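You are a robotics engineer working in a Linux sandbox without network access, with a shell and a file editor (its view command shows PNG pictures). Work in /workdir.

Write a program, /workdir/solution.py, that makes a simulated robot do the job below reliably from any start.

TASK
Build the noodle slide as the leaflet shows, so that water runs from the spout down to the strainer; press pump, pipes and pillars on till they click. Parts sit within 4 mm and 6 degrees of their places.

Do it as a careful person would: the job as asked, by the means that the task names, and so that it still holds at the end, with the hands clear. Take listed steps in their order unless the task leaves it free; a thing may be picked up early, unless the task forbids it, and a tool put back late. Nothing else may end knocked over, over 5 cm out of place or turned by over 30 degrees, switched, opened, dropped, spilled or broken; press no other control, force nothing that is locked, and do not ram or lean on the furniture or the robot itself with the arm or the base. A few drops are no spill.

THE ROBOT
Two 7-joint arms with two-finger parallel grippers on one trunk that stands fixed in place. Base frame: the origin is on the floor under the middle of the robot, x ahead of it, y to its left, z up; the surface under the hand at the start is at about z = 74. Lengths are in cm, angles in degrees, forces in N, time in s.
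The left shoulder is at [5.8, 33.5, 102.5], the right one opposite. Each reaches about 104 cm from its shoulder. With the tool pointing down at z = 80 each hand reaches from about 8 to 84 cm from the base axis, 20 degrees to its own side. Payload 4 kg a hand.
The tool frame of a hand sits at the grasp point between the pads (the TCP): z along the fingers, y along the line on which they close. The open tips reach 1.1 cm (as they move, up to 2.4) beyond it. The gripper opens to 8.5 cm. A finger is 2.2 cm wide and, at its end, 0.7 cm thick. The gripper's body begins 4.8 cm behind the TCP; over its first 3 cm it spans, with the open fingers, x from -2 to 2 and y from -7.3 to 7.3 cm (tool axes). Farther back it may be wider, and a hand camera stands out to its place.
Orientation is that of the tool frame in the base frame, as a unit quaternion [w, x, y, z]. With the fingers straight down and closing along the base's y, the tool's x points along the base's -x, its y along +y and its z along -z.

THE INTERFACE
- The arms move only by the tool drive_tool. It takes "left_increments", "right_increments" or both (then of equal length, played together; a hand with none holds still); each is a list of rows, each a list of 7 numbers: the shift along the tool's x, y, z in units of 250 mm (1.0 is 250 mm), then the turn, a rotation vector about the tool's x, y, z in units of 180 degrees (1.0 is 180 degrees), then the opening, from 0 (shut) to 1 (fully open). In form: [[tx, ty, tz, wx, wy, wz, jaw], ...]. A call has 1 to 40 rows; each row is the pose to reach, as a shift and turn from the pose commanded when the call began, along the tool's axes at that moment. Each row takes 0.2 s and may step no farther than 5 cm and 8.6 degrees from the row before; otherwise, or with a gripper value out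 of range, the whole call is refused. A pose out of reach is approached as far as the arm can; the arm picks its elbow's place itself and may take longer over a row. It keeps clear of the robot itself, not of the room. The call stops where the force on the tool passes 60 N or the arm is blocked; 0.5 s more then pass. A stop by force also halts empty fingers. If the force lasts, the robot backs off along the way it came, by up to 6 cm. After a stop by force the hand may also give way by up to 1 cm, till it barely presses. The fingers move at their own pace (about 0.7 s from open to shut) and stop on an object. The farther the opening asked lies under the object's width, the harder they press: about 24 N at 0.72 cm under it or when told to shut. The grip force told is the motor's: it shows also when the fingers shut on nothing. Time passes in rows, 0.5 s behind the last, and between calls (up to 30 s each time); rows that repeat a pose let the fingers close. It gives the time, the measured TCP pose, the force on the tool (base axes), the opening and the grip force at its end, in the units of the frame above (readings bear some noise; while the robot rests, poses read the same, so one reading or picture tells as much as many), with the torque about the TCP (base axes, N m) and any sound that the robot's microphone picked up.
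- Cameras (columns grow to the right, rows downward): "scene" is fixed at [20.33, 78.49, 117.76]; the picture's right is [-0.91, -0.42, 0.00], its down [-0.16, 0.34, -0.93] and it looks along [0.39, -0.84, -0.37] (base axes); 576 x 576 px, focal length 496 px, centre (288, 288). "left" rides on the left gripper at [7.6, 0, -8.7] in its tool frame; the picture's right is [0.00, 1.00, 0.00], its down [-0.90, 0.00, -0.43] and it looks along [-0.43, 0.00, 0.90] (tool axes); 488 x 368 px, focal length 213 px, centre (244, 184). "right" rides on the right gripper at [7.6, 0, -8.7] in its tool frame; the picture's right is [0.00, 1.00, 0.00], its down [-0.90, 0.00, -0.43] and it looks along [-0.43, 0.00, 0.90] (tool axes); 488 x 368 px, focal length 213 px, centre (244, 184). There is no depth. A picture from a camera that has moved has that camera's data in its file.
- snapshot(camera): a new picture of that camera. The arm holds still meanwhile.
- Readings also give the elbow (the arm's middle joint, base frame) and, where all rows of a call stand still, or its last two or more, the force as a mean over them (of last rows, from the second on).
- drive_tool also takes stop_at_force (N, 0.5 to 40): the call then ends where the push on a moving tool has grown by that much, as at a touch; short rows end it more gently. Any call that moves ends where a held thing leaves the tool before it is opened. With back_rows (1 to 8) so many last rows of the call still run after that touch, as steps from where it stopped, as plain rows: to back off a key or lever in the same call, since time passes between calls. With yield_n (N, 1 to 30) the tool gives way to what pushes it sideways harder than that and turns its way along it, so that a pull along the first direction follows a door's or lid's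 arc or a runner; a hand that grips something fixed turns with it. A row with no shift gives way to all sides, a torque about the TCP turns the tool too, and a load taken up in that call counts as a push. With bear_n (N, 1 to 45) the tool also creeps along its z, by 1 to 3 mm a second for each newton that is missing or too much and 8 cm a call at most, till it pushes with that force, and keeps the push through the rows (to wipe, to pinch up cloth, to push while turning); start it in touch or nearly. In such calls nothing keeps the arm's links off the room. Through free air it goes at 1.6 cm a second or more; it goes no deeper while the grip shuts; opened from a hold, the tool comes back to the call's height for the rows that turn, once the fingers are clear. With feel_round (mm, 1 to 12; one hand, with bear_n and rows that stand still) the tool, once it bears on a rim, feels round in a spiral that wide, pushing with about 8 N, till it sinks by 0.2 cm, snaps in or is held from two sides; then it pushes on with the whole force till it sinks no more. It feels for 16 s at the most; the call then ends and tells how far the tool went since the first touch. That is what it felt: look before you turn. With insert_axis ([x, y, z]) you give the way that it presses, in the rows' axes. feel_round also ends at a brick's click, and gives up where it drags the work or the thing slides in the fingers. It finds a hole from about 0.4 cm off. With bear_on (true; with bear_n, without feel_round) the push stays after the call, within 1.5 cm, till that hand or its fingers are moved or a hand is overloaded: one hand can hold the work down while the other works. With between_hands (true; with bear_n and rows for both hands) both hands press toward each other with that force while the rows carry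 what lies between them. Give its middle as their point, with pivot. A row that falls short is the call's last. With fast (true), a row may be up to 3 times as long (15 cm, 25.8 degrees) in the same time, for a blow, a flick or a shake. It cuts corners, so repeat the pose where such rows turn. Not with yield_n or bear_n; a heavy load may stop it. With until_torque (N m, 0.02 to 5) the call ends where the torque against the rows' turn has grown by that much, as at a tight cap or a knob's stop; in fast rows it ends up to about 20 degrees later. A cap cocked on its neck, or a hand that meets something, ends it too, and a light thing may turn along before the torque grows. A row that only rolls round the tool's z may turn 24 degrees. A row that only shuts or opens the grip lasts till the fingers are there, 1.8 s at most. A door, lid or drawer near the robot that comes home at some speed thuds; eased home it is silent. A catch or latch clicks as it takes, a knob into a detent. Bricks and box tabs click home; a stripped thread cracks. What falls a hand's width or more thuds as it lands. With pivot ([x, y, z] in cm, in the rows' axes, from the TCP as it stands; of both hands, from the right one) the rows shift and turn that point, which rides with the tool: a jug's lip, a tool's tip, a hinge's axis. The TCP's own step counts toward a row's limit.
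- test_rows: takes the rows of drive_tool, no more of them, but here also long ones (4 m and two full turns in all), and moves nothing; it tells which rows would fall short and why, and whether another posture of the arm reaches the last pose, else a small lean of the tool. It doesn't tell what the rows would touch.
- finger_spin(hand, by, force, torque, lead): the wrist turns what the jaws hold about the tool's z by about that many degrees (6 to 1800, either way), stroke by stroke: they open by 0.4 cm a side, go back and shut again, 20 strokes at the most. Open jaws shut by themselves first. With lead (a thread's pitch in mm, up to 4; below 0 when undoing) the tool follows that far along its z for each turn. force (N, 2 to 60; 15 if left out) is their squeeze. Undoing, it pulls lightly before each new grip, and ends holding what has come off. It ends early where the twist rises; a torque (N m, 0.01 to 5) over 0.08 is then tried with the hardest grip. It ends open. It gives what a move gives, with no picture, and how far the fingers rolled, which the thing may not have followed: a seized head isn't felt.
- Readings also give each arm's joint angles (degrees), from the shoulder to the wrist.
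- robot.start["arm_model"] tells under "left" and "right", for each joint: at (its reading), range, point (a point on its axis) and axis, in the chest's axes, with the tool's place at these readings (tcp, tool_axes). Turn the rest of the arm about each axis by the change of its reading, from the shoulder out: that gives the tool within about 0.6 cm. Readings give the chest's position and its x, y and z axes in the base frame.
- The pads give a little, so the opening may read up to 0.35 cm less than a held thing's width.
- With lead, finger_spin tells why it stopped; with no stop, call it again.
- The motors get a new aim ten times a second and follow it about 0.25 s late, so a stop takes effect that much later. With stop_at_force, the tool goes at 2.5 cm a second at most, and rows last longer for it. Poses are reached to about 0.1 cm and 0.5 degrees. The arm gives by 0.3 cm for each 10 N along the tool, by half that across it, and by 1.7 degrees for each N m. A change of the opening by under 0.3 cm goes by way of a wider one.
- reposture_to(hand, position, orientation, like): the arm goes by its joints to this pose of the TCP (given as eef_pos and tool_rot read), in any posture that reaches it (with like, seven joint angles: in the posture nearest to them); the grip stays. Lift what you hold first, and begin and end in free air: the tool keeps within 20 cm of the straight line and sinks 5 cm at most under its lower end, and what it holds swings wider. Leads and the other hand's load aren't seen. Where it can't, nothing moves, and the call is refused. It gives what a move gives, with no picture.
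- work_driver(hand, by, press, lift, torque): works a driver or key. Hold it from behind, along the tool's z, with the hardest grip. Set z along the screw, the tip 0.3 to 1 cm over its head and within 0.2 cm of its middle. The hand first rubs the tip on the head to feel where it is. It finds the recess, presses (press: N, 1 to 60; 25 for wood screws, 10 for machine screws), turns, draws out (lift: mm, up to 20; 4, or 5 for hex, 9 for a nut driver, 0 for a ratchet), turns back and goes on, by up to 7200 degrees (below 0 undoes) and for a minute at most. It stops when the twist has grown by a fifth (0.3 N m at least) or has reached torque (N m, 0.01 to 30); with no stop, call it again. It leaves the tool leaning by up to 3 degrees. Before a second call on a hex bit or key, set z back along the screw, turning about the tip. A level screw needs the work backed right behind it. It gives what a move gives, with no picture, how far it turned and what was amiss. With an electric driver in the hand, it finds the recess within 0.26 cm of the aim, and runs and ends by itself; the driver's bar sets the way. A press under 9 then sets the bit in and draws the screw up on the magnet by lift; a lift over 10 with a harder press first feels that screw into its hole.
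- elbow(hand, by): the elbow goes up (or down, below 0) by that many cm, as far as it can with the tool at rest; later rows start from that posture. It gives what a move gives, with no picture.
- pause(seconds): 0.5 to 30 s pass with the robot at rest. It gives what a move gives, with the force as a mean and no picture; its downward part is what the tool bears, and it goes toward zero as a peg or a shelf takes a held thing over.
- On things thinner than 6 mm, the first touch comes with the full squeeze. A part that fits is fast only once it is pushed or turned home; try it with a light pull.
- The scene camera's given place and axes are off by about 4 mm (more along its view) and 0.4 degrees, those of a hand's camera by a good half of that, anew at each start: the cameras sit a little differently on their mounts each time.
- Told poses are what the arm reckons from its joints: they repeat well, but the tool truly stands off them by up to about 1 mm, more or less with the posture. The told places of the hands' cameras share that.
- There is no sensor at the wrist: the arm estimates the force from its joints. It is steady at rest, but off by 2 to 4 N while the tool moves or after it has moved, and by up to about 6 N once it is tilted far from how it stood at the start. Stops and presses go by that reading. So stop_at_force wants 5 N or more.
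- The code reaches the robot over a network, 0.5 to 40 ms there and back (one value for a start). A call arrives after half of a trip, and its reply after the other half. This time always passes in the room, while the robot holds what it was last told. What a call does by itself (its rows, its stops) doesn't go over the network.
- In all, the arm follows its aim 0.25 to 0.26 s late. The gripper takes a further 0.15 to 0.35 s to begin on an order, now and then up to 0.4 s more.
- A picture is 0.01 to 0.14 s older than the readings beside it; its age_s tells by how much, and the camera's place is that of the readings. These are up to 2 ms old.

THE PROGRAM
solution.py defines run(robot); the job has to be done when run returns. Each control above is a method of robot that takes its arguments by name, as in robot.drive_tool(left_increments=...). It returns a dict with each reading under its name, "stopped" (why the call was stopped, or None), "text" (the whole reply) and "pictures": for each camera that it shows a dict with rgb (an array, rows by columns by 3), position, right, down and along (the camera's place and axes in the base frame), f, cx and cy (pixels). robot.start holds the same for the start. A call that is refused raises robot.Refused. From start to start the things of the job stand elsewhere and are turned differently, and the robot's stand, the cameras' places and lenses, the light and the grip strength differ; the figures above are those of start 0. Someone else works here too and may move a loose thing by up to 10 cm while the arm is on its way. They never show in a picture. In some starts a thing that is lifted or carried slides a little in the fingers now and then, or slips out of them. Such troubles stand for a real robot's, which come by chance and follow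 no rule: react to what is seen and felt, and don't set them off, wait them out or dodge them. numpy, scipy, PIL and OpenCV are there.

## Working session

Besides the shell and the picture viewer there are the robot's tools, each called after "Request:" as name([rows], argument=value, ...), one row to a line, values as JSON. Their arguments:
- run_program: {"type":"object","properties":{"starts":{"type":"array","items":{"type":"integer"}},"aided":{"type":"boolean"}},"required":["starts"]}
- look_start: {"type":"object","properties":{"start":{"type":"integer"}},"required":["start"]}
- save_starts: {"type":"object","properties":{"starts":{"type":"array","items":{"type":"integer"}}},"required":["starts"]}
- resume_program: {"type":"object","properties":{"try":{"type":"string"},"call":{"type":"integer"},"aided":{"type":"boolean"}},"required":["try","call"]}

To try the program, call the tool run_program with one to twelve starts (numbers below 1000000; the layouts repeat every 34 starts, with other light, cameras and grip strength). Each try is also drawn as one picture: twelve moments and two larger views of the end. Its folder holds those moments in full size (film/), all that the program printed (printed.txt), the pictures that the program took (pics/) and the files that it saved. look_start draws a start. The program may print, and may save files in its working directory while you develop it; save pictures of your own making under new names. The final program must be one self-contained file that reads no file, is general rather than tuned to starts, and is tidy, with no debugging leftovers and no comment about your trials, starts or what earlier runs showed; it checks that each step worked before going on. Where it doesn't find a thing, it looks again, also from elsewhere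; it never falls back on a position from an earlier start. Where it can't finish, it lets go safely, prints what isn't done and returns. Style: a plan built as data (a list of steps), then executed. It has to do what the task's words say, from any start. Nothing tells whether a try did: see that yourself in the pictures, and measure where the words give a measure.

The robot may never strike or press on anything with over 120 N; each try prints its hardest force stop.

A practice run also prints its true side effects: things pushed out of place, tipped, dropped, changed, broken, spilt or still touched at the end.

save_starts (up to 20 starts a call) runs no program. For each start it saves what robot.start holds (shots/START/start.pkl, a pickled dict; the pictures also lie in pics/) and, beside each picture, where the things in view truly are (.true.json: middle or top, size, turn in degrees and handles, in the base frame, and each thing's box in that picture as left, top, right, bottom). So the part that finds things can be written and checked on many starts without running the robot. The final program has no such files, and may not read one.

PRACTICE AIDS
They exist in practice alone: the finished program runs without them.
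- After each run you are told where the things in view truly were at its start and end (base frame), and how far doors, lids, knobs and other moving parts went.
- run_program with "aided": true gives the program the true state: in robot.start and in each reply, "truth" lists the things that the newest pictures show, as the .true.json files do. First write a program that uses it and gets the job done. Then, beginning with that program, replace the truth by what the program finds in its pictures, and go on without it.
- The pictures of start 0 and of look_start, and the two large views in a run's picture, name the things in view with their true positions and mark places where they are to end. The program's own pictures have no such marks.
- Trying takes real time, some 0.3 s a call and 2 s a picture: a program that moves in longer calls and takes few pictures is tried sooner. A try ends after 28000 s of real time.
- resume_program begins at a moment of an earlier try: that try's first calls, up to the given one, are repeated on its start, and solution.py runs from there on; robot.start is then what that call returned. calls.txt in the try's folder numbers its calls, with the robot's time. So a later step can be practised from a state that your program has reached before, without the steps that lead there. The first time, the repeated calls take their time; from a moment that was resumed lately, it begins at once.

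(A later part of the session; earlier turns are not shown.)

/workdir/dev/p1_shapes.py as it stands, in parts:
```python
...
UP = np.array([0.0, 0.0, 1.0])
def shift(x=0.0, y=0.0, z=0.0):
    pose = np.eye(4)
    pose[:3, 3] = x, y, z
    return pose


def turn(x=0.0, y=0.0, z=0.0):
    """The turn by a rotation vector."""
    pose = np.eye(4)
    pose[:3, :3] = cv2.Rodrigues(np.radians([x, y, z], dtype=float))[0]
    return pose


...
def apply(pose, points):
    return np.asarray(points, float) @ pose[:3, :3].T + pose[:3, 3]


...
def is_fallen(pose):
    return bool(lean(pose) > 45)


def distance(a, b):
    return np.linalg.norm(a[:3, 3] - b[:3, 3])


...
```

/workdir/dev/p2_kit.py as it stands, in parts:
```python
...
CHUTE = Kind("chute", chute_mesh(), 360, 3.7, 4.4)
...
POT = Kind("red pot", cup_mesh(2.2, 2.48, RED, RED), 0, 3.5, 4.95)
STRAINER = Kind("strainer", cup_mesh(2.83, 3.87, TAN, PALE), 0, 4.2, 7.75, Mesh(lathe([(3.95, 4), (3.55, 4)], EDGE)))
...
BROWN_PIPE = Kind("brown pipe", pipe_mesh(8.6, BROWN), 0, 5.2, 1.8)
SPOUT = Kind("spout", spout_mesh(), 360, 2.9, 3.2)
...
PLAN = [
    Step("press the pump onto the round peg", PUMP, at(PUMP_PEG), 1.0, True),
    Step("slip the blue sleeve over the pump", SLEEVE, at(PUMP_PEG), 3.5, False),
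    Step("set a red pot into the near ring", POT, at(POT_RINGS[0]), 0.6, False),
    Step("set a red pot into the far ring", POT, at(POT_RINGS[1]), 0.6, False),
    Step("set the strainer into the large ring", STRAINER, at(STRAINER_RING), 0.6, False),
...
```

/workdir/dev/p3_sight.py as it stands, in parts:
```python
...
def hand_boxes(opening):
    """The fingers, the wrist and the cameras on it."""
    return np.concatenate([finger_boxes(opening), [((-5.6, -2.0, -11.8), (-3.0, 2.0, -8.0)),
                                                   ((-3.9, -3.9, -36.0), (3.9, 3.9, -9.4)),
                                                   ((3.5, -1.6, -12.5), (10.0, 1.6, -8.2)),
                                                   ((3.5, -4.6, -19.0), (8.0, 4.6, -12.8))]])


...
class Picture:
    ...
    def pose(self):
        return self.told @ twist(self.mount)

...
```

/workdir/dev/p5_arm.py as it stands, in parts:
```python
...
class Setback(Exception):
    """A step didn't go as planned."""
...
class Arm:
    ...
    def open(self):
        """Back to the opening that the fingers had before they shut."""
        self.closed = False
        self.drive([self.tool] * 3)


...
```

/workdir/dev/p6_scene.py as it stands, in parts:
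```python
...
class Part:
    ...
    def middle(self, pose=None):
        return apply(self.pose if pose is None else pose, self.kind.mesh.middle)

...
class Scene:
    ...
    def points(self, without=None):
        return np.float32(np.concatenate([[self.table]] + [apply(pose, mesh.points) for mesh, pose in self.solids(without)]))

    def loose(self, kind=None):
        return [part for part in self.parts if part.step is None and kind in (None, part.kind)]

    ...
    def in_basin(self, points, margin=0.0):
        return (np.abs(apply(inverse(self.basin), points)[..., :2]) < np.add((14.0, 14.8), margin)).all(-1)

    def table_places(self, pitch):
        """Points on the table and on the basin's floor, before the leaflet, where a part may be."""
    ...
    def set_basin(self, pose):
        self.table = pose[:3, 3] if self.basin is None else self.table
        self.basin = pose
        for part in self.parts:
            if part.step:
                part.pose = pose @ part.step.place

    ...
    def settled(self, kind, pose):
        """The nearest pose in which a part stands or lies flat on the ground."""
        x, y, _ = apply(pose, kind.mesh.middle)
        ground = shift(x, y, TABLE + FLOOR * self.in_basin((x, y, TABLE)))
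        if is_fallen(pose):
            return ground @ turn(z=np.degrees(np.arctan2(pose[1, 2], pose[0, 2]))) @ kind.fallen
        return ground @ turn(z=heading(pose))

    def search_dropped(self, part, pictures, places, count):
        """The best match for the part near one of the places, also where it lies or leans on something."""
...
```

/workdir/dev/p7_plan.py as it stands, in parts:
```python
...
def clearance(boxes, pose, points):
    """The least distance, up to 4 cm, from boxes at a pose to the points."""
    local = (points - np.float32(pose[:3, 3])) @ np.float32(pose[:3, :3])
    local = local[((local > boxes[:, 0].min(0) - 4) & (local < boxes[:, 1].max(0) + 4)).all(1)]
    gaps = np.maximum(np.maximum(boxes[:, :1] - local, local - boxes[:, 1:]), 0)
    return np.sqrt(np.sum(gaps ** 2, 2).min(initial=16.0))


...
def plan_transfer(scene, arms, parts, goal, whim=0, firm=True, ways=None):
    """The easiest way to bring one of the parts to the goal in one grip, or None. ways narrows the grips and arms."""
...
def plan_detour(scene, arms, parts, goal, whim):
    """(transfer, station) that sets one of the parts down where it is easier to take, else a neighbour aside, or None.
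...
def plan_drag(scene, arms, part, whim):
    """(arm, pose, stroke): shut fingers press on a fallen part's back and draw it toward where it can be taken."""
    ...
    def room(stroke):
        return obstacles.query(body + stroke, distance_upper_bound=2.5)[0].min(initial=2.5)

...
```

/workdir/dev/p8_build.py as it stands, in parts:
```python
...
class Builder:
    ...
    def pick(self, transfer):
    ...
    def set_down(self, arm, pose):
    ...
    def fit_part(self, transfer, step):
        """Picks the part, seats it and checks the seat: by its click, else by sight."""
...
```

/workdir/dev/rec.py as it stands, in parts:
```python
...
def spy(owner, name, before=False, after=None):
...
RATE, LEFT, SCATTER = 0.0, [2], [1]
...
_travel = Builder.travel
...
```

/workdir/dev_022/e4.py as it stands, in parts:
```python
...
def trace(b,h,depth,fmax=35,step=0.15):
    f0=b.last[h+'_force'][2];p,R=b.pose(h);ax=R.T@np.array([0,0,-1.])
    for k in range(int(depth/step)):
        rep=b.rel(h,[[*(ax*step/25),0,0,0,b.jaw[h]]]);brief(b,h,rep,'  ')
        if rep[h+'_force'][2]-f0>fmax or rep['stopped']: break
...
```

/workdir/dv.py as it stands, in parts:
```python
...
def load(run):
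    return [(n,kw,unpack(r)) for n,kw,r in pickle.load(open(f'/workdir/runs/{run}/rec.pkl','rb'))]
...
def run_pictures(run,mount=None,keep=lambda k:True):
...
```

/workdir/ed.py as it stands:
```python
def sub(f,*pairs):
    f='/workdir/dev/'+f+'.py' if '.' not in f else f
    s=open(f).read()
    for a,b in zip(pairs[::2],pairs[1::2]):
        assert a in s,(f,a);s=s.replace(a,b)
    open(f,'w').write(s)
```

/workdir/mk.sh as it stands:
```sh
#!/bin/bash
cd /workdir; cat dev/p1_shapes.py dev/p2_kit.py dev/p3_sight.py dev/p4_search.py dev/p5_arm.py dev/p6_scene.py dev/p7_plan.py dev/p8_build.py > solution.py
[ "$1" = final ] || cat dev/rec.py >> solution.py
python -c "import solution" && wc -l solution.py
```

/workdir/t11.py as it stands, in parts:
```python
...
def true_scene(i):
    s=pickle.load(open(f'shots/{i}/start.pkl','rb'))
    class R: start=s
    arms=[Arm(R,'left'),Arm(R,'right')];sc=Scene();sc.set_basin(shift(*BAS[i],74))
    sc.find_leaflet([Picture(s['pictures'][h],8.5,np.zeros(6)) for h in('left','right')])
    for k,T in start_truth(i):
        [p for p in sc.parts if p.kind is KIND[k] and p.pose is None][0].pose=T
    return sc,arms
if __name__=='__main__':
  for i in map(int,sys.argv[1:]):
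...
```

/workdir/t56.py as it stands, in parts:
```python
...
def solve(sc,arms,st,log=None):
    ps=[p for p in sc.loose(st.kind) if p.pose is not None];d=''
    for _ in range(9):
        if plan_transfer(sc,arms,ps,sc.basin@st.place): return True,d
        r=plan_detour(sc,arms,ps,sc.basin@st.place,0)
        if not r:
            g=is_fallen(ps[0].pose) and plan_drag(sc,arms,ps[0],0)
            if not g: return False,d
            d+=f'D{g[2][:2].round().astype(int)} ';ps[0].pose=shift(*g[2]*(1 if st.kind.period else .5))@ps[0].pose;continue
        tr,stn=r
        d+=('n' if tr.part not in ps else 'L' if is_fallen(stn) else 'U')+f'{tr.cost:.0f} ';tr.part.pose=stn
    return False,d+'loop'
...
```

```bash
cd /workdir && cp -r dev dev_030 && cat > e.py <<'EOF'
from ed import sub
sub('p6_scene','''    def undone(self):
''','''    def strays(self):
        """The loose parts in or over the basin, the highest first."""
        return sorted((part for part in self.loose() if part.pose is not None and self.in_basin(part.middle())),
                      key=lambda part: -part.middle()[2])

    def roof(self, stray):
        """The highest seated part above a stray one that can be lifted off again, or None."""
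        above = [part for part in self.parts if part.step and not part.step.clicks and part.pose[2, 3] > stray.middle()[2]]
        return max(above, key=lambda part: part.pose[2, 3], default=None)

    def undone(self):
''')
sub('p8_build','''    def attempt(self, step, whim):
        """Does the step, or a detour that makes it possible."""
        parts, goal = [part for part in self.scene.loose(step.kind) if part.pose is not None], self.scene.basin @ step.place
        if not parts:
            self.scene.loose(step.kind)[0].misses += 1
            raise Setback(f"the {step.kind.name} isn't to be seen")
        transfer = plan_transfer(self.scene, self.arms, parts, goal, whim)
        detour = None if transfer else plan_detour(self.scene, self.arms, parts, goal, whim)
        if transfer:
            self.fit_part(transfer, step)
        elif detour:
            transfer, station = detour
            self.pick(transfer)
            self.set_down(transfer.arm, station @ turn(z=transfer.place_spin))
        else:
            drag = is_fallen(parts[0].pose) and plan_drag(self.scene, self.arms, parts[0], whim)
            if drag:
                self.drag(parts[0], *drag)
            raise Setback(f"no grip on the {step.kind.name} was within reach")
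''','''    def rearrange(self, parts, whim):
        """Makes one of the parts easier to take: by a detour, by unseating what is above it, or by a drag."""
        scene, part = self.scene, parts[0]
        goal = scene.basin @ next(step.place for step in scene.undone() if step.kind is part.kind)
        detour = plan_detour(scene, self.arms, parts, goal, whim)
        if detour:
            transfer, station = detour
            self.pick(transfer)
            self.set_down(transfer.arm, station @ turn(z=transfer.place_spin))
        elif part in scene.strays() and scene.roof(part):
            scene.roof(part).step = None
        else:
            drag = is_fallen(part.pose) and plan_drag(scene, self.arms, part, whim)
            if drag:
                self.drag(part, *drag)
            else:
                part.doubts.append(part.middle())
            raise Setback(f"no grip on the {part.kind.name} was within reach")

    def attempt(self, step, whim):
        """Does the step, or something that makes it possible. Stray parts are taken out of the basin first."""
        scene = self.scene
        parts = [part for part in scene.loose(step.kind) if part.pose is not None]
        if any(stray.kind is not step.kind for stray in scene.strays()):
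            self.rearrange(scene.strays()[:1], whim)
        elif not parts:
            scene.loose(step.kind)[0].misses += 1
            raise Setback(f"the {step.kind.name} isn't to be seen")
        else:
            transfer = plan_transfer(scene, self.arms, parts, scene.basin @ step.place, whim)
            if transfer:
                self.fit_part(transfer, step)
            else:
                self.rearrange(parts, whim)
''')
sub('p7_plan','''    points, home, boxes = scene.points(part), part.pose, hand_boxes(0)
    body = apply(home, part.kind.mesh.points)
''','''    points, home, boxes, mesh = scene.points(part), part.pose, hand_boxes(0), part.kind.mesh
    body = apply(home, mesh.points)
    core = apply(home, mesh.middle + (mesh.points - mesh.middle) * (1 - 1.4 / (mesh.high - mesh.low)))
''','apply(home, 0.7 * part.kind.mesh.high[2] * UP)','apply(home, 0.7 * mesh.high[2] * UP)',
'''        return obstacles.query(body + stroke, distance_upper_bound=2.5)[0].min(initial=2.5)
''','''        return obstacles.query(core + stroke, distance_upper_bound=3.0)[0].min(initial=3.0)
''','''if min(map(room, np.outer((0.3, 0.6, 1), stroke))) > min(room(0), 0.4) - 0.15]''','''if min(map(room, np.linspace(0, stroke, 9))) > 0.7 * min(room(0), 1.0)]''')
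EOF
python e.py && cat > t58.py <<'EOF'
# brown pipe lies/stands in the basin under the finished chutes: planner-only rehearsal of the recovery
from t11 import *
def solve2(sc,arms,n=40):
    d=''
    for _ in range(n):
        if not sc.undone(): return True,d
        st=sc.undone()[0];ps=[p for p in sc.loose(st.kind) if p.pose is not None]
        if any(s.kind is not st.kind for s in sc.strays()): ps=sc.strays()[:1]
        else:
            if not ps: return True,d+'unseen'
            t=plan_transfer(sc,arms,ps,sc.basin@st.place)
            if t: t.part.step=st;sc.set_basin(sc.basin);d+=f'[{[s is st for s in PLAN].index(True)}]';continue
        p=ps[0];goal=sc.basin@next(s.place for s in sc.undone() if s.kind is p.kind)
        r=plan_detour(sc,arms,ps,goal,0)
        if r:
            tr,stn=r;d+=tr.part.kind.name[:2]+('n' if tr.part not in ps else 'L' if is_fallen(stn) else 'U')+' ';tr.part.pose=stn
        elif p in sc.strays() and sc.roof(p): sc.roof(p).step=None;d+='off '
        else:
            g=is_fallen(p.pose) and plan_drag(sc,arms,p,0)
            if not g: return False,d
            d+=f'D{g[2][:2].round().astype(int)} ';p.pose=shift(*g[2]*(1 if p.kind.period else .5))@p.pose
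    return False,d+'loop'
if __name__=='__main__':
  for i in map(int,sys.argv[2:]):
    rng=np.random.default_rng([i,int(sys.argv[1])]);sc,arms=true_scene(i);t=time.time()
    for st in PLAN[:14]:
        c=sorted(sc.loose(st.kind),key=lambda p:p.pose is None);c[0].step=st
    sc.set_basin(sc.basin);p=sc.loose(BROWN_PIPE)[0];m=p.kind.mesh
    pts=sc.points(p);tree=cKDTree(pts[pts[:,2]>74.65])
    for _ in range(3000):
        xy=sc.basin[:2,3]+rng.uniform(-13,13,2)
        F=sc.settled(p.kind,shift(*xy,74)@turn(z=rng.uniform(0,360))@p.kind.fallen)
        if tree.query(apply(F,m.points))[0].min()>.25 and clearance(m.box*.6+.4*m.middle,F,pts)>0: break
    p.pose=F;rel=(p.middle()-sc.basin[:3,3])[:2].round();ax=p.pose[:2,2].round(1)
    print(i,rel,ax,*solve2(sc,arms),round(time.time()-t),flush=True)
EOF
(timeout 560 python t58.py 0 0 1 2 3 4 5 6 7 > o1.txt 2>&1 &); timeout 560 python t58.py 0 8 9 10 11 12 13 14 15 > o2.txt 2>&1; sleep 5; cat o1.txt o2.txt
```

```text
0 [ 8. -7.] [0.9 0.3] True off chU off chU off chU brL [11][12][13]brU [14][15] 48
1 [-8. -6.] [ 0. -1.] True off chU off chU brU [12][13][14][15] 23
2 [-6. -5.] [ 0.4 -0.9] True off chU off chU off chU off chU D[-2 -2] D[-2 -3] brL [10][11][12][13]brU [14][15] 75
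3 [-11.  -7.] [ 0.3 -0.9] True off chU off chU brL [12][13]brU [14][15] 33
4 [ 8. -8.] [ 0.7 -0.7] True off chU off chU chn off chU brL [11][12][13]brU [14][15] 42
5 [8. 8.] [-1.  -0.1] True off chU off chU off chU off chU brL [10][11][12][13]brU [14][15] 49
6 [-9. -6.] [ 0.5 -0.8] True off chU off chU brL [12][13]brU [14][15] 32
7 [-7. -5.] [ 0.7 -0.7] True off chU off chU off chU off chU D[-2 -3] brL [10][11][12][13]brU [14][15] 46
8 [ 8. 10.] [-0.8  0.6] True off chU off chU off chU off chU brL [10][11][12][13]brU [14][15] 49
9 [ 8. -8.] [0.9 0.4] True off chU off chU off chU brL [11][12][13]brU [14][15] 39
10 [11. -9.] [-0. -1.] True off chU off chU off chU chn off chU chn D[-3  0] brU [10][11][12][13][14][15] 66
11 [7. 4.] [-1.  -0.1] True off chU off chU off chU off chU brL [10][11][12][13]brU [14][15] 54
12 [  4. -10.] [ 0.8 -0.6] True off chU off chU off chU brL [11][12][13]brU [14][15] 50
13 [9. 9.] [ 0.4 -0.9] True off chU off chU off chU off chU brL [10][11][12][13]brU [14][15] 64
14 [ 7. -9.] [ 0.4 -0.9] True off chU off chU chn off chU brU [11][12][13][14][15] 38
```

```bash
cd /workdir && cat > e.py <<'EOF'
from ed import sub
sub('p6_scene','''        """The highest seated part above a stray one that can be lifted off again, or None."""
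        above = [part for part in self.parts if part.step and not part.step.clicks and part.pose[2, 3] > stray.middle()[2]]
        return max(above, key=lambda part: part.pose[2, 3], default=None)
''','''        """The highest seated chute or spout above a stray part, or None."""
        above = [part for part in self.parts if part.step and part.kind in (CHUTE, SPOUT) and part.middle()[2] > stray.middle()[2]]
        return max(above, key=lambda part: part.middle()[2], default=None)
''')
sub('rec','RATE, LEFT, SCATTER = 0.0, [2], [1]','RATE, LEFT, SCATTER, BROWN_IN = 0.0, [2], [], [1]',
'def drop_on_way(b, arm, goal):','def drop_on_way(b, arm, goal, lo=-2, hi=14):','rng.uniform(-2, 14)','rng.uniform(lo, hi)',
'''    _travel(b, arm, goal, opening)
''','''    if BROWN_IN and arm.held and arm.held.kind is BROWN_PIPE and b.scene.in_basin(goal[:3, 3]) and distance(arm.tool, goal) > 8:
        BROWN_IN.clear(); drop_on_way(b, arm, goal, -8, -1)
    _travel(b, arm, goal, opening)
''',"spy(Builder, 'drag')","spy(Builder, 'drag')\nspy(Builder, 'rearrange', True)")
EOF
python e.py && ./mk.sh
```

```text
1774 solution.py
```

Request:
run_program(starts=[80,81,82,83,84,85], aided=true)

```text
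start 80: the program ran to its end; ended at 1691 s after 787 calls; force stops 0; side effects: none; picture: runs/031_start80/film.png
truly, at the start (base frame, cm): green chute middle [34.1, 30.8, 76.4], turned 100.0 degrees; green chute middle [46.3, 18.6, 76.4], turned 90.0 degrees; green chute middle [58.0, 24.4, 76.4], turned -57.0 degrees; green chute middle [75.3, 23.1, 76.4], turned 137.0 degrees; blue filter sleeve middle [38.1, -55.0, 75.4], turned -65.0 degrees; water spout middle [36.5, 15.3, 75.6], turned -126.0 degrees; noodle strainer middle [52.5, -32.6, 76.0], turned -121.0 degrees; red relish pot middle [70.3, -47.1, 76.0], turned 108.0 degrees; red relish pot middle [32.5, -17.7, 76.0], turned 173.0 degrees; red pillar middle [40.4, -46.1, 82.4], turned 115.0 degrees; yellow pillar middle [63.1, -33.4, 80.4], turned -163.0 degrees; blue pillar middle [80.8, -40.5, 78.4], turned 154.0 degrees; white pillar middle [67.3, -39.7, 76.4], turned -173.0 degrees; little white pump middle [33.7, -31.5, 76.4], turned -93.0 degrees; long green pipe middle [55.4, -47.0, 79.9], turned -53.0 degrees; short brown pipe middle [68.3, -27.6, 78.3], turned 16.0 degrees
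truly, at the end (base frame, cm): green chute middle [52.8, 20.0, 76.4], turned 0.0 degrees; green chute middle [34.8, -34.0, 76.4], turned 0.0 degrees; green chute middle [34.8, 31.8, 76.4], turned 0.0 degrees; green chute middle [58.8, -34.0, 76.4], turned 0.0 degrees; blue filter sleeve middle [46.9, -3.4, 76.0], turned -42.0 degrees; water spout middle [36.5, 15.3, 75.6], turned -126.0 degrees; noodle strainer middle [42.3, 1.5, 76.6], turned 167.0 degrees; red relish pot middle [49.3, -10.7, 76.6], turned -180.0 degrees; red relish pot middle [54.9, -8.4, 76.6], turned -152.0 degrees; red pillar middle [43.0, -6.4, 83.0], turned 90.0 degrees; yellow pillar middle [49.9, -16.5, 81.0], turned 180.0 degrees; blue pillar middle [60.0, -9.6, 79.0], turned 91.0 degrees; white pillar middle [53.0, 0.5, 77.0], turned -180.0 degrees; little white pump middle [47.0, -3.5, 77.0], turned 71.0 degrees; long green pipe middle [47.0, -3.5, 83.9], turned -8.0 degrees; short brown pipe middle [51.0, -4.4, 75.7], turned -74.0 degrees
press the brown pipe onto the green pipe: the brown pipe slipped out of the fingers
set a chute on the white pillar: no grip on the brown pipe was within reach
set a chute on the white pillar: no grip on the brown pipe was within reach
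set a chute on the white pillar: no grip on the brown pipe was within reach
set a chute on the white pillar: no grip on the brown pipe was within reach
set a chute on the white pillar: no grip on the brown pipe was within reach
set a chute on the white pillar: no grip on the brown pipe was within reach
set a chute on the white pillar: no grip on the brown pipe was within reach
set a chute on the white pillar: no grip on the brown pipe was within reach
set a chute on the white pillar: no grip on the brown pipe was within reach
set a chute on the white pillar: no grip on the brown pipe was within reach
set a chute on the white pillar: no grip on the brown pipe was within reach
set a chute on the white pillar: no grip on the brown pipe was within reach
set a chute on the white pillar: no grip on the brown pipe was within reach
set a chute on the white pillar: no grip on the brown pipe was within reach
not done: set a chute on the white pillar
not done: set a chute on the blue pillar
not done: set a chute on the yellow pillar
not done: set a chute on the red pillar
not done: press the brown pipe onto the green pipe
not done: set the spout on the brown pipe, over the top chute

start 81: the program ran to its end; ended at 1948 s after 994 calls; force stops 0; side effects: none; picture: runs/031_start81/film.png
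truly, at the start (base frame, cm): green chute middle [41.0, 37.5, 76.4], turned -93.0 degrees; green chute middle [49.5, 38.9, 76.4], turned 96.0 degrees; green chute middle [59.1, 34.1, 76.4], turned -87.0 degrees; green chute middle [71.0, 40.0, 76.4], turned -72.0 degrees; blue filter sleeve middle [32.0, -4.2, 75.4], turned -59.0 degrees; water spout middle [29.7, 27.7, 75.6], turned -107.0 degrees; noodle strainer middle [75.6, -31.6, 76.0], turned -111.0 degrees; red relish pot middle [66.6, -22.1, 76.0], turned 87.0 degrees; red relish pot middle [32.2, -15.1, 76.0], turned 131.0 degrees; red pillar middle [51.4, -14.1, 82.4], turned -59.0 degrees; yellow pillar middle [70.5, -8.8, 80.4], turned 121.0 degrees; blue pillar middle [48.7, -28.0, 78.4], turned -126.0 degrees; white pillar middle [37.7, -42.3, 76.4], turned -8.0 degrees; little white pump middle [40.6, -14.4, 76.4], turned -51.0 degrees; long green pipe middle [55.2, -32.5, 79.9], turned -59.0 degrees; short brown pipe middle [57.2, -38.8, 78.3], turned 4.0 degrees
truly, at the end (base frame, cm): green chute middle [58.2, -19.0, 76.4], turned 0.0 degrees; green chute middle [55.2, 34.7, 76.4], turned 0.0 degrees; green chute middle [43.3, -34.2, 76.4], turned 0.0 degrees; green chute middle [34.3, -19.2, 76.4], turned 0.0 degrees; blue filter sleeve middle [46.9, 11.6, 76.0], turned -43.0 degrees; water spout middle [29.7, 27.7, 75.6], turned -107.0 degrees; noodle strainer middle [42.3, 16.5, 76.6], turned 23.0 degrees; red relish pot middle [49.3, 4.3, 76.6], turned 133.0 degrees; red relish pot middle [54.9, 6.6, 76.6], turned -165.0 degrees; red pillar middle [43.0, 8.6, 83.0], turned 0.0 degrees; yellow pillar middle [49.9, -1.5, 81.0], turned 90.0 degrees; blue pillar middle [60.0, 5.4, 79.0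], turned -90.0 degrees; white pillar middle [53.1, 15.5, 77.0], turned 90.0 degrees; little white pump middle [47.0, 11.5, 77.0], turned -25.0 degrees; long green pipe middle [47.0, 11.5, 83.9], turned -9.0 degrees; short brown pipe middle [49.4, 9.3, 75.7], turned 98.0 degrees
set a chute on the yellow pillar: the chute isn't where it was
press the brown pipe onto the green pipe: the brown pipe slipped out of the fingers
set a chute on the white pillar: no grip on the brown pipe was within reach
set a chute on the white pillar: no grip on the brown pipe was within reach
set a chute on the white pillar: no grip on the brown pipe was within reach
press the brown pipe onto the green pipe: the brown pipe isn't to be seen
set a chute on the white pillar: no grip on the brown pipe was within reach
set a chute on the white pillar: no grip on the brown pipe was within reach
set a chute on the white pillar: no grip on the brown pipe was within reach
set a chute on the white pillar: no grip on the brown pipe was within reach
set a chute on the white pillar: no grip on the brown pipe was within reach
press the brown pipe onto the green pipe: the brown pipe isn't to be seen
set a chute on the white pillar: no grip on the brown pipe was within reach
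set a chute on the white pillar: the brown pipe isn't where it was
not done: set a chute on the white pillar
not done: set a chute on the blue pillar
not done: set a chute on the yellow pillar
not done: set a chute on the red pillar
not done: press the brown pipe onto the green pipe
not done: set the spout on the brown pipe, over the top chute

start 82: the program ran to its end; ended at 1686 s after 770 calls; force stops 0; side effects: none; picture: runs/031_start82/film.png
truly, at the start (base frame, cm): green chute middle [44.5, 24.6, 76.4], turned -69.0 degrees; green chute middle [53.6, 20.4, 76.4], turned 90.0 degrees; green chute middle [60.3, 23.9, 76.4], turned 90.0 degrees; green chute middle [73.8, 28.7, 76.4], turned -142.0 degrees; blue filter sleeve middle [36.8, -12.1, 75.4], turned -115.0 degrees; water spout middle [69.9, 13.8, 75.6], turned 30.0 degrees; noodle strainer middle [52.1, -29.0, 76.0], turned -88.0 degrees; red relish pot middle [48.4, -40.7, 76.0], turned 155.0 degrees; red relish pot middle [61.3, -27.9, 76.0], turned 137.0 degrees; red pillar middle [74.2, -23.9, 82.4], turned -32.0 degrees; yellow pillar middle [43.2, -32.1, 80.4], turned 155.0 degrees; blue pillar middle [68.8, -32.2, 78.4], turned 100.0 degrees; white pillar middle [74.1, -52.5, 76.4], turned -175.0 degrees; little white pump middle [37.3, -39.9, 76.4], turned 107.0 degrees; long green pipe middle [57.4, -38.7, 79.9], turned -79.0 degrees; short brown pipe middle [63.1, -46.1, 78.3], turned -155.0 degrees
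truly, at the end (base frame, cm): green chute middle [39.7, -34.0, 76.4], turned 0.0 degrees; green chute middle [63.7, -34.0, 76.4], turned 0.0 degrees; green chute middle [51.7, 20.0, 76.4], turned 0.0 degrees; green chute middle [42.8, 35.0, 76.4], turned 0.0 degrees; blue filter sleeve middle [52.0, -3.4, 76.0], turned -77.0 degrees; water spout middle [69.9, 13.8, 75.6], turned 30.0 degrees; noodle strainer middle [47.4, 1.5, 76.6], turned 173.0 degrees; red relish pot middle [54.2, -10.6, 76.6], turned -121.0 degrees; red relish pot middle [59.9, -8.5, 76.6], turned -137.0 degrees; red pillar middle [48.0, -6.4, 83.0], turned 0.0 degrees; yellow pillar middle [54.9, -16.5, 81.0], turned 180.0 degrees; blue pillar middle [65.0, -9.6, 79.0], turned 90.0 degrees; white pillar middle [58.1, 0.5, 77.0], turned 180.0 degrees; little white pump middle [52.0, -3.5, 77.0], turned 94.0 degrees; long green pipe middle [52.0, -3.5, 83.9], turned -39.0 degrees; short brown pipe middle [61.7, -4.0, 75.7], turned 88.0 degrees
press the brown pipe onto the green pipe: the brown pipe slipped out of the fingers
set a chute on the white pillar: no grip on the brown pipe was within reach
set a chute on the white pillar: no grip on the brown pipe was within reach
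set a chute on the white pillar: no grip on the brown pipe was within reach
set a chute on the white pillar: no grip on the brown pipe was within reach
set a chute on the white pillar: no grip on the brown pipe was within reach
set a chute on the white pillar: no grip on the brown pipe was within reach
set a chute on the white pillar: no grip on the brown pipe was within reach
set a chute on the white pillar: no grip on the brown pipe was within reach
set a chute on the white pillar: no grip on the brown pipe was within reach
set a chute on the white pillar: no grip on the brown pipe was within reach
set a chute on the white pillar: no grip on the brown pipe was within reach
set a chute on the white pillar: no grip on the brown pipe was within reach
set a chute on the white pillar: no grip on the brown pipe was within reach
set a chute on the white pillar: no grip on the brown pipe was within reach
not done: set a chute on the white pillar
not done: set a chute on the blue pillar
not done: set a chute on the yellow pillar
not done: set a chute on the red pillar
not done: press the brown pipe onto the green pipe
not done: set the spout on the brown pipe, over the top chute

start 83: the program ran to its end; ended at 1381 s after 683 calls; force stops 0; side effects: none; picture: runs/031_start83/film.png
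truly, at the start (base frame, cm): green chute middle [56.0, 35.4, 76.4], turned -86.0 degrees; green chute middle [63.2, 34.3, 76.4], turned 89.0 degrees; green chute middle [73.1, 28.1, 76.4], turned -80.0 degrees; green chute middle [86.1, 36.9, 76.4], turned 67.0 degrees; blue filter sleeve middle [64.6, -23.5, 75.4], turned 136.0 degrees; water spout middle [48.6, 31.5, 75.6], turned 84.0 degrees; noodle strainer middle [47.1, -10.1, 76.0], turned 4.0 degrees; red relish pot middle [68.1, -45.9, 76.0], turned 161.0 degrees; red relish pot middle [86.6, -40.0, 76.0], turned -32.0 degrees; red pillar middle [56.2, -24.0, 82.4], turned 155.0 degrees; yellow pillar middle [50.1, -22.0, 80.4], turned -157.0 degrees; blue pillar middle [68.6, -38.2, 78.4], turned -105.0 degrees; white pillar middle [75.4, -24.9, 76.4], turned -17.0 degrees; little white pump middle [55.9, -33.1, 76.4], turned 94.0 degrees; long green pipe middle [65.9, -31.5, 79.9], turned -69.0 degrees; short brown pipe middle [77.3, -35.1, 78.3], turned 72.0 degrees
truly, at the end (base frame, cm): green chute middle [49.8, -23.7, 76.4], turned 0.0 degrees; green chute middle [73.8, -23.8, 76.4], turned 0.0 degrees; green chute middle [58.6, -38.9, 76.4], turned 1.0 degrees; green chute middle [68.4, 30.1, 76.4], turned 0.0 degrees; blue filter sleeve middle [61.9, 6.4, 76.0], turned 73.0 degrees; water spout middle [48.6, 31.5, 75.6], turned 84.0 degrees; noodle strainer middle [57.3, 11.5, 76.6], turned -22.0 degrees; red relish pot middle [64.2, -0.6, 76.6], turned -97.0 degrees; red relish pot middle [64.9, 44.8, 76.3], turned -45.0 degrees; red pillar middle [57.9, 3.6, 83.0], turned 180.0 degrees; yellow pillar middle [64.7, -6.6, 81.0], turned -90.0 degrees; blue pillar middle [74.9, 0.3, 79.0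], turned -90.0 degrees; white pillar middle [68.0, 10.4, 77.0], turned -90.0 degrees; little white pump middle [61.9, 6.4, 77.0], turned 106.0 degrees; long green pipe middle [61.9, 6.4, 83.9], turned -47.0 degrees; short brown pipe middle [65.2, 8.7, 75.7], turned -138.0 degrees
set a chute on the blue pillar: the chute doesn't go on
press the brown pipe onto the green pipe: the brown pipe slipped out of the fingers
press the brown pipe onto the green pipe: the brown pipe isn't to be seen
press the brown pipe onto the green pipe: the brown pipe isn't to be seen
set a red pot into the far ring: no grip on the red pot was within reach
set a red pot into the far ring: no grip on the brown pipe was within reach
set a red pot into the far ring: no grip on the brown pipe was within reach
set a red pot into the far ring: no grip on the brown pipe was within reach
set a red pot into the far ring: no grip on the brown pipe was within reach
set a red pot into the far ring: the brown pipe isn't where it was
set a red pot into the far ring: no grip on the brown pipe was within reach
not done: set a red pot into the far ring
not done: set a chute on the white pillar
not done: set a chute on the blue pillar
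not done: set a chute on the yellow pillar
not done: set a chute on the red pillar
not done: press the brown pipe onto the green pipe
not done: set the spout on the brown pipe, over the top chute

start 84: the program ran to its end; ended at 921 s after 561 calls; force stops 0; side effects: none; picture: runs/031_start84/film.png
truly, at the start (base frame, cm): green chute middle [50.8, 25.3, 76.4], turned -80.0 degrees; green chute middle [58.6, 24.8, 76.4], turned 90.0 degrees; green chute middle [66.1, 28.2, 76.4], turned -90.0 degrees; green chute middle [79.5, 35.7, 76.4], turned 23.0 degrees; blue filter sleeve middle [85.2, -39.9, 75.4], turned -36.0 degrees; water spout middle [42.0, 21.6, 75.6], turned 100.0 degrees; noodle strainer middle [50.1, -27.8, 76.0], turned -70.0 degrees; red relish pot middle [64.9, -31.2, 76.0], turned -4.0 degrees; red relish pot middle [43.3, -39.8, 76.0], turned -125.0 degrees; red pillar middle [42.7, -47.2, 82.4], turned -72.0 degrees; yellow pillar middle [78.0, -23.3, 80.4], turned -84.0 degrees; blue pillar middle [50.6, -39.3, 78.4], turned -66.0 degrees; white pillar middle [43.0, 7.8, 76.4], turned 14.0 degrees; little white pump middle [42.0, -14.1, 76.4], turned -9.0 degrees; long green pipe middle [67.7, -42.3, 79.9], turned -79.0 degrees; short brown pipe middle [58.3, -40.4, 78.3], turned 167.0 degrees
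truly, at the end (base frame, cm): green chute middle [69.7, -4.6, 84.4], turned 91.0 degrees; green chute middle [59.6, -11.5, 88.4], turned 1.0 degrees; green chute middle [62.7, 5.5, 80.4], turned 180.0 degrees; green chute middle [52.7, -1.4, 92.4], turned -89.0 degrees; blue filter sleeve middle [56.6, 1.5, 76.0], turned -33.0 degrees; water spout middle [54.9, 3.0, 97.2], turned 136.0 degrees; noodle strainer middle [51.9, 6.4, 76.6], turned -125.0 degrees; red relish pot middle [59.0, -5.6, 76.6], turned 50.0 degrees; red relish pot middle [64.6, -3.4, 76.6], turned -125.0 degrees; red pillar middle [52.7, -1.5, 83.0], turned -89.0 degrees; yellow pillar middle [59.7, -11.5, 81.0], turned -90.0 degrees; blue pillar middle [69.7, -4.5, 79.0], turned -90.0 degrees; white pillar middle [62.7, 5.5, 77.0], turned 1.0 degrees; little white pump middle [56.6, 1.4, 77.0], turned 23.0 degrees; long green pipe middle [56.6, 1.4, 83.9], turned -38.0 degrees; short brown pipe middle [56.6, 1.4, 92.7], turned -108.0 degrees
press the green pipe onto the pump: the green pipe slipped out of the fingers
set a chute on the white pillar: the chute slipped out of the fingers
press the brown pipe onto the green pipe: the brown pipe slipped out of the fingers

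start 85: the program ran to its end; ended at 970 s after 585 calls; force stops 0; side effects: none; picture: runs/031_start85/film.png
truly, at the start (base frame, cm): green chute middle [45.6, 39.5, 76.4], turned -93.0 degrees; green chute middle [53.6, 34.5, 76.4], turned 87.0 degrees; green chute middle [67.0, 35.9, 76.4], turned -86.0 degrees; green chute middle [77.9, 41.2, 76.4], turned -104.0 degrees; blue filter sleeve middle [39.9, -15.1, 75.4], turned 82.0 degrees; water spout middle [36.7, 19.0, 75.6], turned 92.0 degrees; noodle strainer middle [51.2, -16.9, 76.0], turned 180.0 degrees; red relish pot middle [65.7, -21.5, 76.0], turned 150.0 degrees; red relish pot middle [51.4, -34.9, 76.0], turned -179.0 degrees; red pillar middle [64.7, -12.3, 82.4], turned -69.0 degrees; yellow pillar middle [79.0, -27.3, 80.4], turned -142.0 degrees; blue pillar middle [75.6, -14.0, 78.4], turned -43.0 degrees; white pillar middle [64.4, -38.6, 76.4], turned -155.0 degrees; little white pump middle [43.7, -26.7, 76.4], turned -15.0 degrees; long green pipe middle [58.1, -32.4, 79.9], turned -58.0 degrees; short brown pipe middle [67.4, -28.2, 78.3], turned -79.0 degrees
truly, at the end (base frame, cm): green chute middle [58.1, 15.5, 80.4], turned 180.0 degrees; green chute middle [64.9, 5.3, 84.4], turned 90.0 degrees; green chute middle [54.7, -1.5, 88.4], turned 0.0 degrees; green chute middle [47.9, 8.7, 92.4], turned -90.0 degrees; blue filter sleeve middle [51.9, 11.5, 76.0], turned 126.0 degrees; water spout middle [50.2, 13.1, 97.2], turned 137.0 degrees; noodle strainer middle [47.3, 16.5, 76.6], turned 128.0 degrees; red relish pot middle [59.9, 6.7, 76.6], turned -157.0 degrees; red relish pot middle [54.2, 4.4, 76.6], turned -105.0 degrees; red pillar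 middle [47.9, 8.6, 83.0], turned -91.0 degrees; yellow pillar middle [54.8, -1.5, 81.0], turned 180.0 degrees; white pillar middle [58.0, 15.5, 77.0], turned 180.0 degrees; little white pump middle [51.9, 11.5, 77.0], turned -48.0 degrees; long green pipe middle [51.9, 11.5, 83.9], turned -24.0 degrees; short brown pipe middle [51.9, 11.5, 92.7], turned -165.0 degrees
press the yellow pillar onto the yellow peg: the yellow pillar slipped out of the fingers
press the brown pipe onto the green pipe: the brown pipe slipped out of the fingers
```

```bash
cd /workdir && for s in 80 83; do echo == $s; awk '/TEST DROP/{f=1} f' runs/031_start$s/trace.txt | grep -E "TEST DROP|rearrange|plan_drag|plan_detour|find_toppled|!! attempt|set_down|pick ->" | cut -c1-210 | head -42; done
```

```text
== 80
[331] TEST DROP brown pipe [ 6.11 -7.61 29.17]
[332]    !! attempt the brown pipe slipped out of the fingers
[352]     find_toppled ->  brown pipe:[49.9 -5.2 75.7]94 14s
[352] rearrange  (brown pipe) 0
[352]     plan_detour ->   4s
[352] rearrange  (chute) 0
[352]     plan_detour -> (T(0.1 left chute <[42.96 -6.47 90.  ] yaw-90.0 lean0.0> tilt0 o5.9 [0.  0.  3.7] 0 0) <[52.86 19.89 74.  ] yaw0.0 lean0.0>)  19s
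[362]     pick ->  w4.39 hold <[ 0.03 -0.08 -0.08] yaw-0.4 lean0.2> 29s
[371]     set_down ->   15s
[371] rearrange  (brown pipe) 0
[371]     plan_detour ->   
[371] rearrange  (chute) 0
[371]     plan_detour -> (T(2.7 left chute <[ 49.86 -16.57  86.  ] yaw-0.0 lean0.0> tilt6 o5.9 [0.  0.  3.7] 0 0) <[34.86 31.89 74.  ] yaw0.0 lean0.0>)  9s
[380]     pick ->  w4.39 hold <[ 0.01 -0.08 -0.13] yaw-0.1 lean0.3> 16s
[389]     set_down ->   13s
[389] rearrange  (brown pipe) 0
[389]     plan_detour ->   
[389] rearrange  (chute) 0
[389]     plan_detour -> (T(0.2 right chute <[59.96 -9.68 82.  ] yaw90.0 lean0.0> tilt0 o5.9 [0.  0.  3.7] 0 0) <[ 58.86 -34.11  74.  ] yaw0.0 lean0.0>)  10s
[400]     pick ->  w4.39 hold <[ 0.11 -0.02 -0.1 ] yaw0.1 lean0.5> 21s
[409]     set_down ->   11s
[409] rearrange  (brown pipe) 0
[409]     plan_detour ->   4s
[409] rearrange  (chute) 0
[409]     plan_detour -> (T(4.2 right chute <[53.07  0.43 78.  ] yaw180.0 lean0.0> tilt6 o5.9 [0.  0.  3.7] 0 0) <[ 34.86 -34.11  74.  ] yaw0.0 lean0.0>)  18s
[420]     pick ->  w4.39 hold <[-0.06 -0.08  0.05] yaw0.1 lean0.3> 17s
[430]     set_down ->   18s
[430] rearrange  (brown pipe) 0
[430]     plan_detour ->   
[430]     plan_drag -> (right <[51.47 -4.56 78.89] yaw-60.0 lean168.0> [2.82 1.03 0.  ])  11s
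[436]    !! rearrange no grip on the brown pipe was within reach
[436]    !! attempt no grip on the brown pipe was within reach
[457]     find_toppled ->  brown pipe:[50.1 -5.1 75.7]94 25s
[457] rearrange  (brown pipe) 0
[457]     plan_detour ->   4s
[457]     plan_drag -> (left <[51.28 -4.95 78.88] yaw180.0 lean156.0> [2.82 1.03 0.  ])  9s
[463]    !! rearrange no grip on the brown pipe was within reach
[463]    !! attempt no grip on the brown pipe was within reach
[484]     find_toppled ->  brown pipe:[50.1 -4.8 75.7]94 18s
[484] rearrange  (brown pipe) 1
[484]     plan_detour ->   
[484]     plan_drag -> (right <[51.56 -4.04 78.89] yaw-60.0 lean168.0> [3. 0. 0.])  4s
== 83
[390] TEST DROP brown pipe [-0.37 -6.84 29.22]
[391]    !! attempt the brown pipe slipped out of the fingers
[411]     find_toppled ->   
[411]    !! attempt the brown pipe isn't to be seen
[430]     find_toppled ->   
[430]    !! attempt the brown pipe isn't to be seen
[449]     find_toppled ->  red pot:[67.8  2.9 77.5]87 13s
[449] rearrange  (red pot) 1
[449]     plan_detour ->   11s
[449] rearrange  (chute) 0
[449]     plan_detour -> (T(0.9 right chute <[57.85  3.54 90.  ] yaw-90.3 lean0.0> tilt0 o5.9 [0.  0.  3.7] 0 0) <[ 73.76 -23.97  74.  ] yaw0.0 lean0.0>)  10s
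[457]     pick ->  w4.41 hold <[-0.2  -0.07  0.07] yaw0.3 lean0.3> 32s
[466]     set_down ->   16s
[466] rearrange  (red pot) 0
[466]     plan_detour ->   14s
[466] rearrange  (chute) 0
[466]     plan_detour -> (T(0.1 right chute <[64.71 -6.59 86.  ] yaw-0.3 lean0.0> tilt0 o5.9 [0.  0.  3.7] 0 0) <[ 49.76 -23.97  74.  ] yaw0.0 lean0.0>)  7s
[475]     pick ->  w4.41 hold <[ 0.12 -0.06  0.02] yaw0.4 lean0.1> 22s
[484]     set_down ->   12s
[484] rearrange  (red pot) 0
[484]     plan_detour ->   9s
[484] rearrange  (chute) 0
[484]     plan_detour -> (T(4.8 left chute <[74.84  0.27 82.  ] yaw89.7 lean0.0> tilt14 o5.9 [0.  0.  3.7] 0 0) <[70.76 30.03 74.  ] yaw0.0 lean0.0>)  5s
[495]     pick ->  w4.41 hold <[ 2.21 -0.   -0.11] yaw0.3 lean0.3> 23s
[504]     set_down ->   14s
[504] rearrange  (red pot) 0
[504]     plan_detour ->   12s
[504] rearrange  (chute) 0
[504]     plan_detour -> (T(7.2 right chute <[67.98 10.4  78.  ] yaw179.7 lean0.0> tilt18 o5.9 [-2.    0.    3.84] 0 0) <[ 58.76 -38.97  74.  ] yaw0.0 lean0.0>)  6s
[516]     pick ->  w4.41 hold <[ 0.12 -0.04  0.05] yaw0.1 lean0.2> 22s
[526]     set_down ->   16s
[526] rearrange  (red pot) 0
[526]     plan_detour ->   6s
[526]     plan_drag -> (left <[67.96  2.74 82.35] yaw0.0 lean180.0> [2.3  1.93 0.  ])  10s
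[534]    !! rearrange no grip on the red pot was within reach
[534]    !! attempt no grip on the red pot was within reach
[552]     find_toppled ->  red pot:[71.1  6.2 76.9]86 brown pipe:[67.6  7.5 75.7]94 10s
[552] rearrange  (red pot) 0
[552]     plan_detour -> (T(4.8 left red pot <[72.74  5.06 76.79] yaw145.9 lean86.0> tilt66 o6.2 [0.95 0.   2.42] 195 165) <[63.35 43.62 76.19] yaw45.0 lean86.0>)  12s
[562]     pick ->  w4.79 hold <[-0.06  0.04 -0.07] yaw-0.6 lean0.3> 35s
[571]     set_down ->   15s
[571] rearrange  (brown pipe) 0
```

View /workdir/runs/031_start80/film.png

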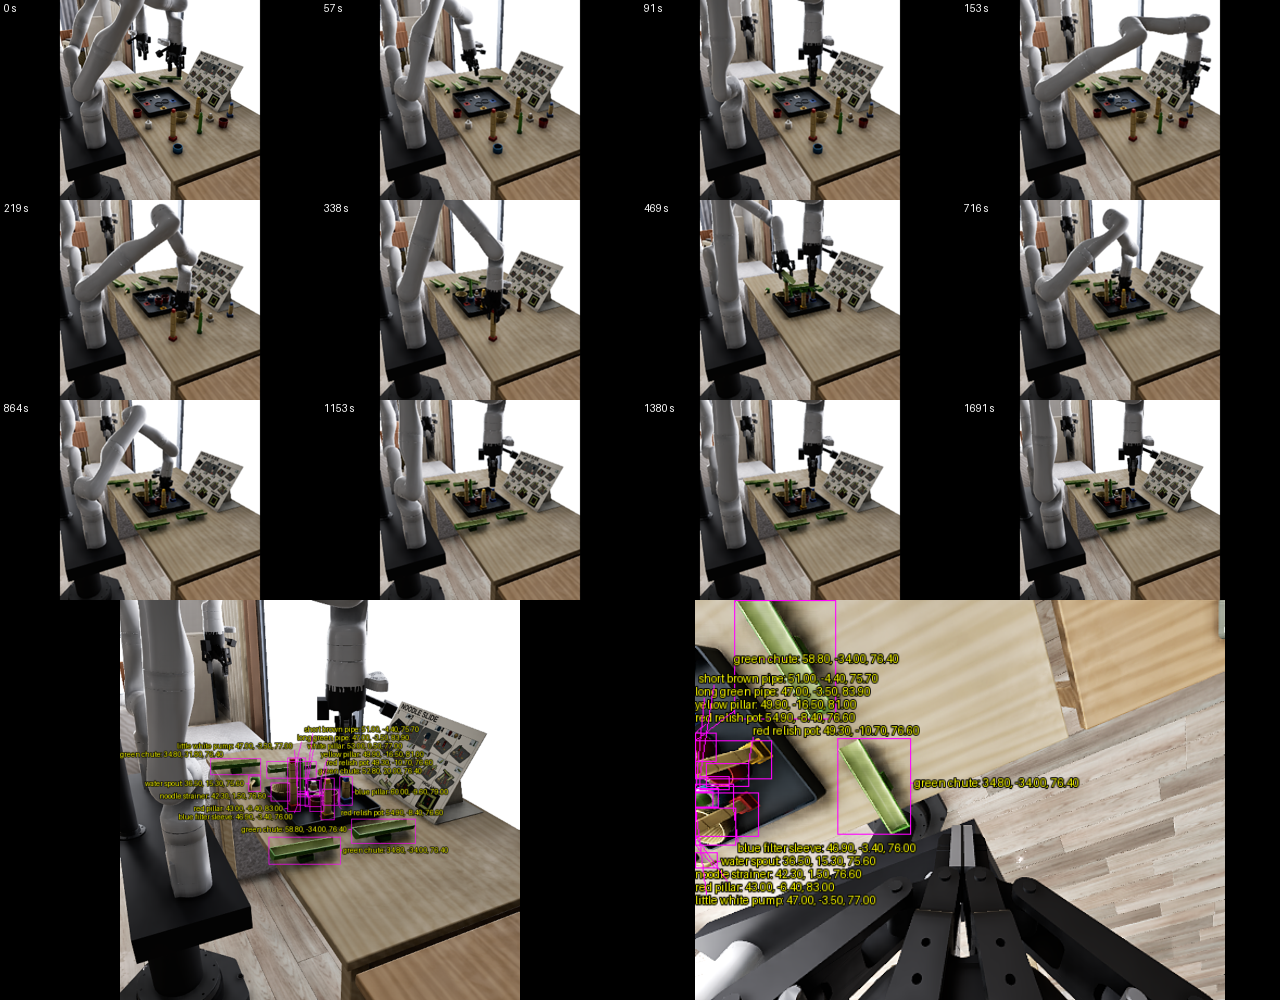

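```bash
cd /workdir && cat > e.py <<'EOF'
from ed import sub
sub('p6_scene','''    def roof(self, stray):
        """The highest seated chute or spout above a stray part, or None."""
        above = [part for part in self.parts if part.step and part.kind in (CHUTE, SPOUT) and part.middle()[2] > stray.middle()[2]]
        return max(above, key=lambda part: part.middle()[2], default=None)
''','''    def hindrances(self, stray):
        """The seated parts that can be lifted off to get at a stray one: from the top down, then the cups beside it."""
        seated = sorted((part for part in self.parts if part.step), key=lambda part: np.linalg.norm(part.middle() - stray.middle()))
        above = [part for part in seated if part.kind in (CHUTE, SPOUT) and part.middle()[2] > stray.middle()[2]]
        beside = [part for part in seated if part.kind in (POT, STRAINER) and np.linalg.norm(part.middle() - stray.middle()) < 9]
        return sorted(above, key=lambda part: -part.middle()[2]) + beside
''')
sub('p8_build','''        elif part in scene.strays() and scene.roof(part):
            scene.roof(part).step = None
''','''        elif part in scene.strays() and scene.hindrances(part):
            scene.hindrances(part)[0].step = None
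''')
sub('/workdir/t58.py','sc.roof(p): sc.roof(p).step','sc.hindrances(p): sc.hindrances(p)[0].step')
EOF
python e.py && cat > t59.py <<'EOF'
from t58 import *
for i,mid,yaw in [(12,(-1.6,2.8),None),(13,(-2.1,2.3),None),(14,(5.2,4),None),(15,(-1.2,6.8),None)]: pass
import re
from t48 import rebuild,scene_of
for run in sys.argv[1:]:
    i=int(run.split('start')[1]);L=pickle.load(open(f'runs/{run}/rec.pkl','rb'))
    sc,arms=true_scene(i%34)
    tr=open(f'runs/{run}/trace.txt').read()
    m=re.findall(r'\[(\d+)\]\s+find_toppled ->.*brown pipe',tr)[0]
    snaps=[k for k,l in enumerate(L) if l[0]=='snapshot'];ks=[k for k in snaps if k<=int(m)][-8:]
    P,mount=run_pictures(run,keep=lambda k:k in ks)
    for st in PLAN[:10]:
        c=sorted(sc.loose(st.kind),key=lambda p:p.pose is None);c[0].step=st
    b=re.findall(r'track_basin -> \w+ <\[([^\]]*)\] yaw([-\d.]+)',tr)[-1]
    sc.set_basin(shift(*np.array(b[0].split(),float))@turn(z=float(b[1])))
    p=sc.loose(BROWN_PIPE)[0];pl=sc.table_places(1.0);pl=pl[sc.in_basin(pl)]
    p.pose=sc.search_dropped(p,P,pl,8).pose;t=time.time()
    print(run,(p.middle()-sc.basin[:3,3]).round(1),p.pose[:3,2].round(2),*solve2(sc,arms),round(time.time()-t),flush=True)
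EOF
(timeout 560 python t59.py 031_start80 031_start81 > o1.txt 2>&1 &); timeout 560 python t59.py 031_start82 031_start83 > o2.txt 2>&1; sleep 20; cat o1.txt o2.txt
```

```text
031_start80 [-1.6  2.9  1.7] [ 0.8   0.6  -0.08] False off off ren  26
031_start82 [2.6 3.6 6.2] [ 0.27 -0.02  0.96] True brU [10][11][12][13][14][15] 7
031_start83 [1.4 6.2 4.1] [0.28 0.1  0.96] True brU [10][11][12][13][14][15] 5
```

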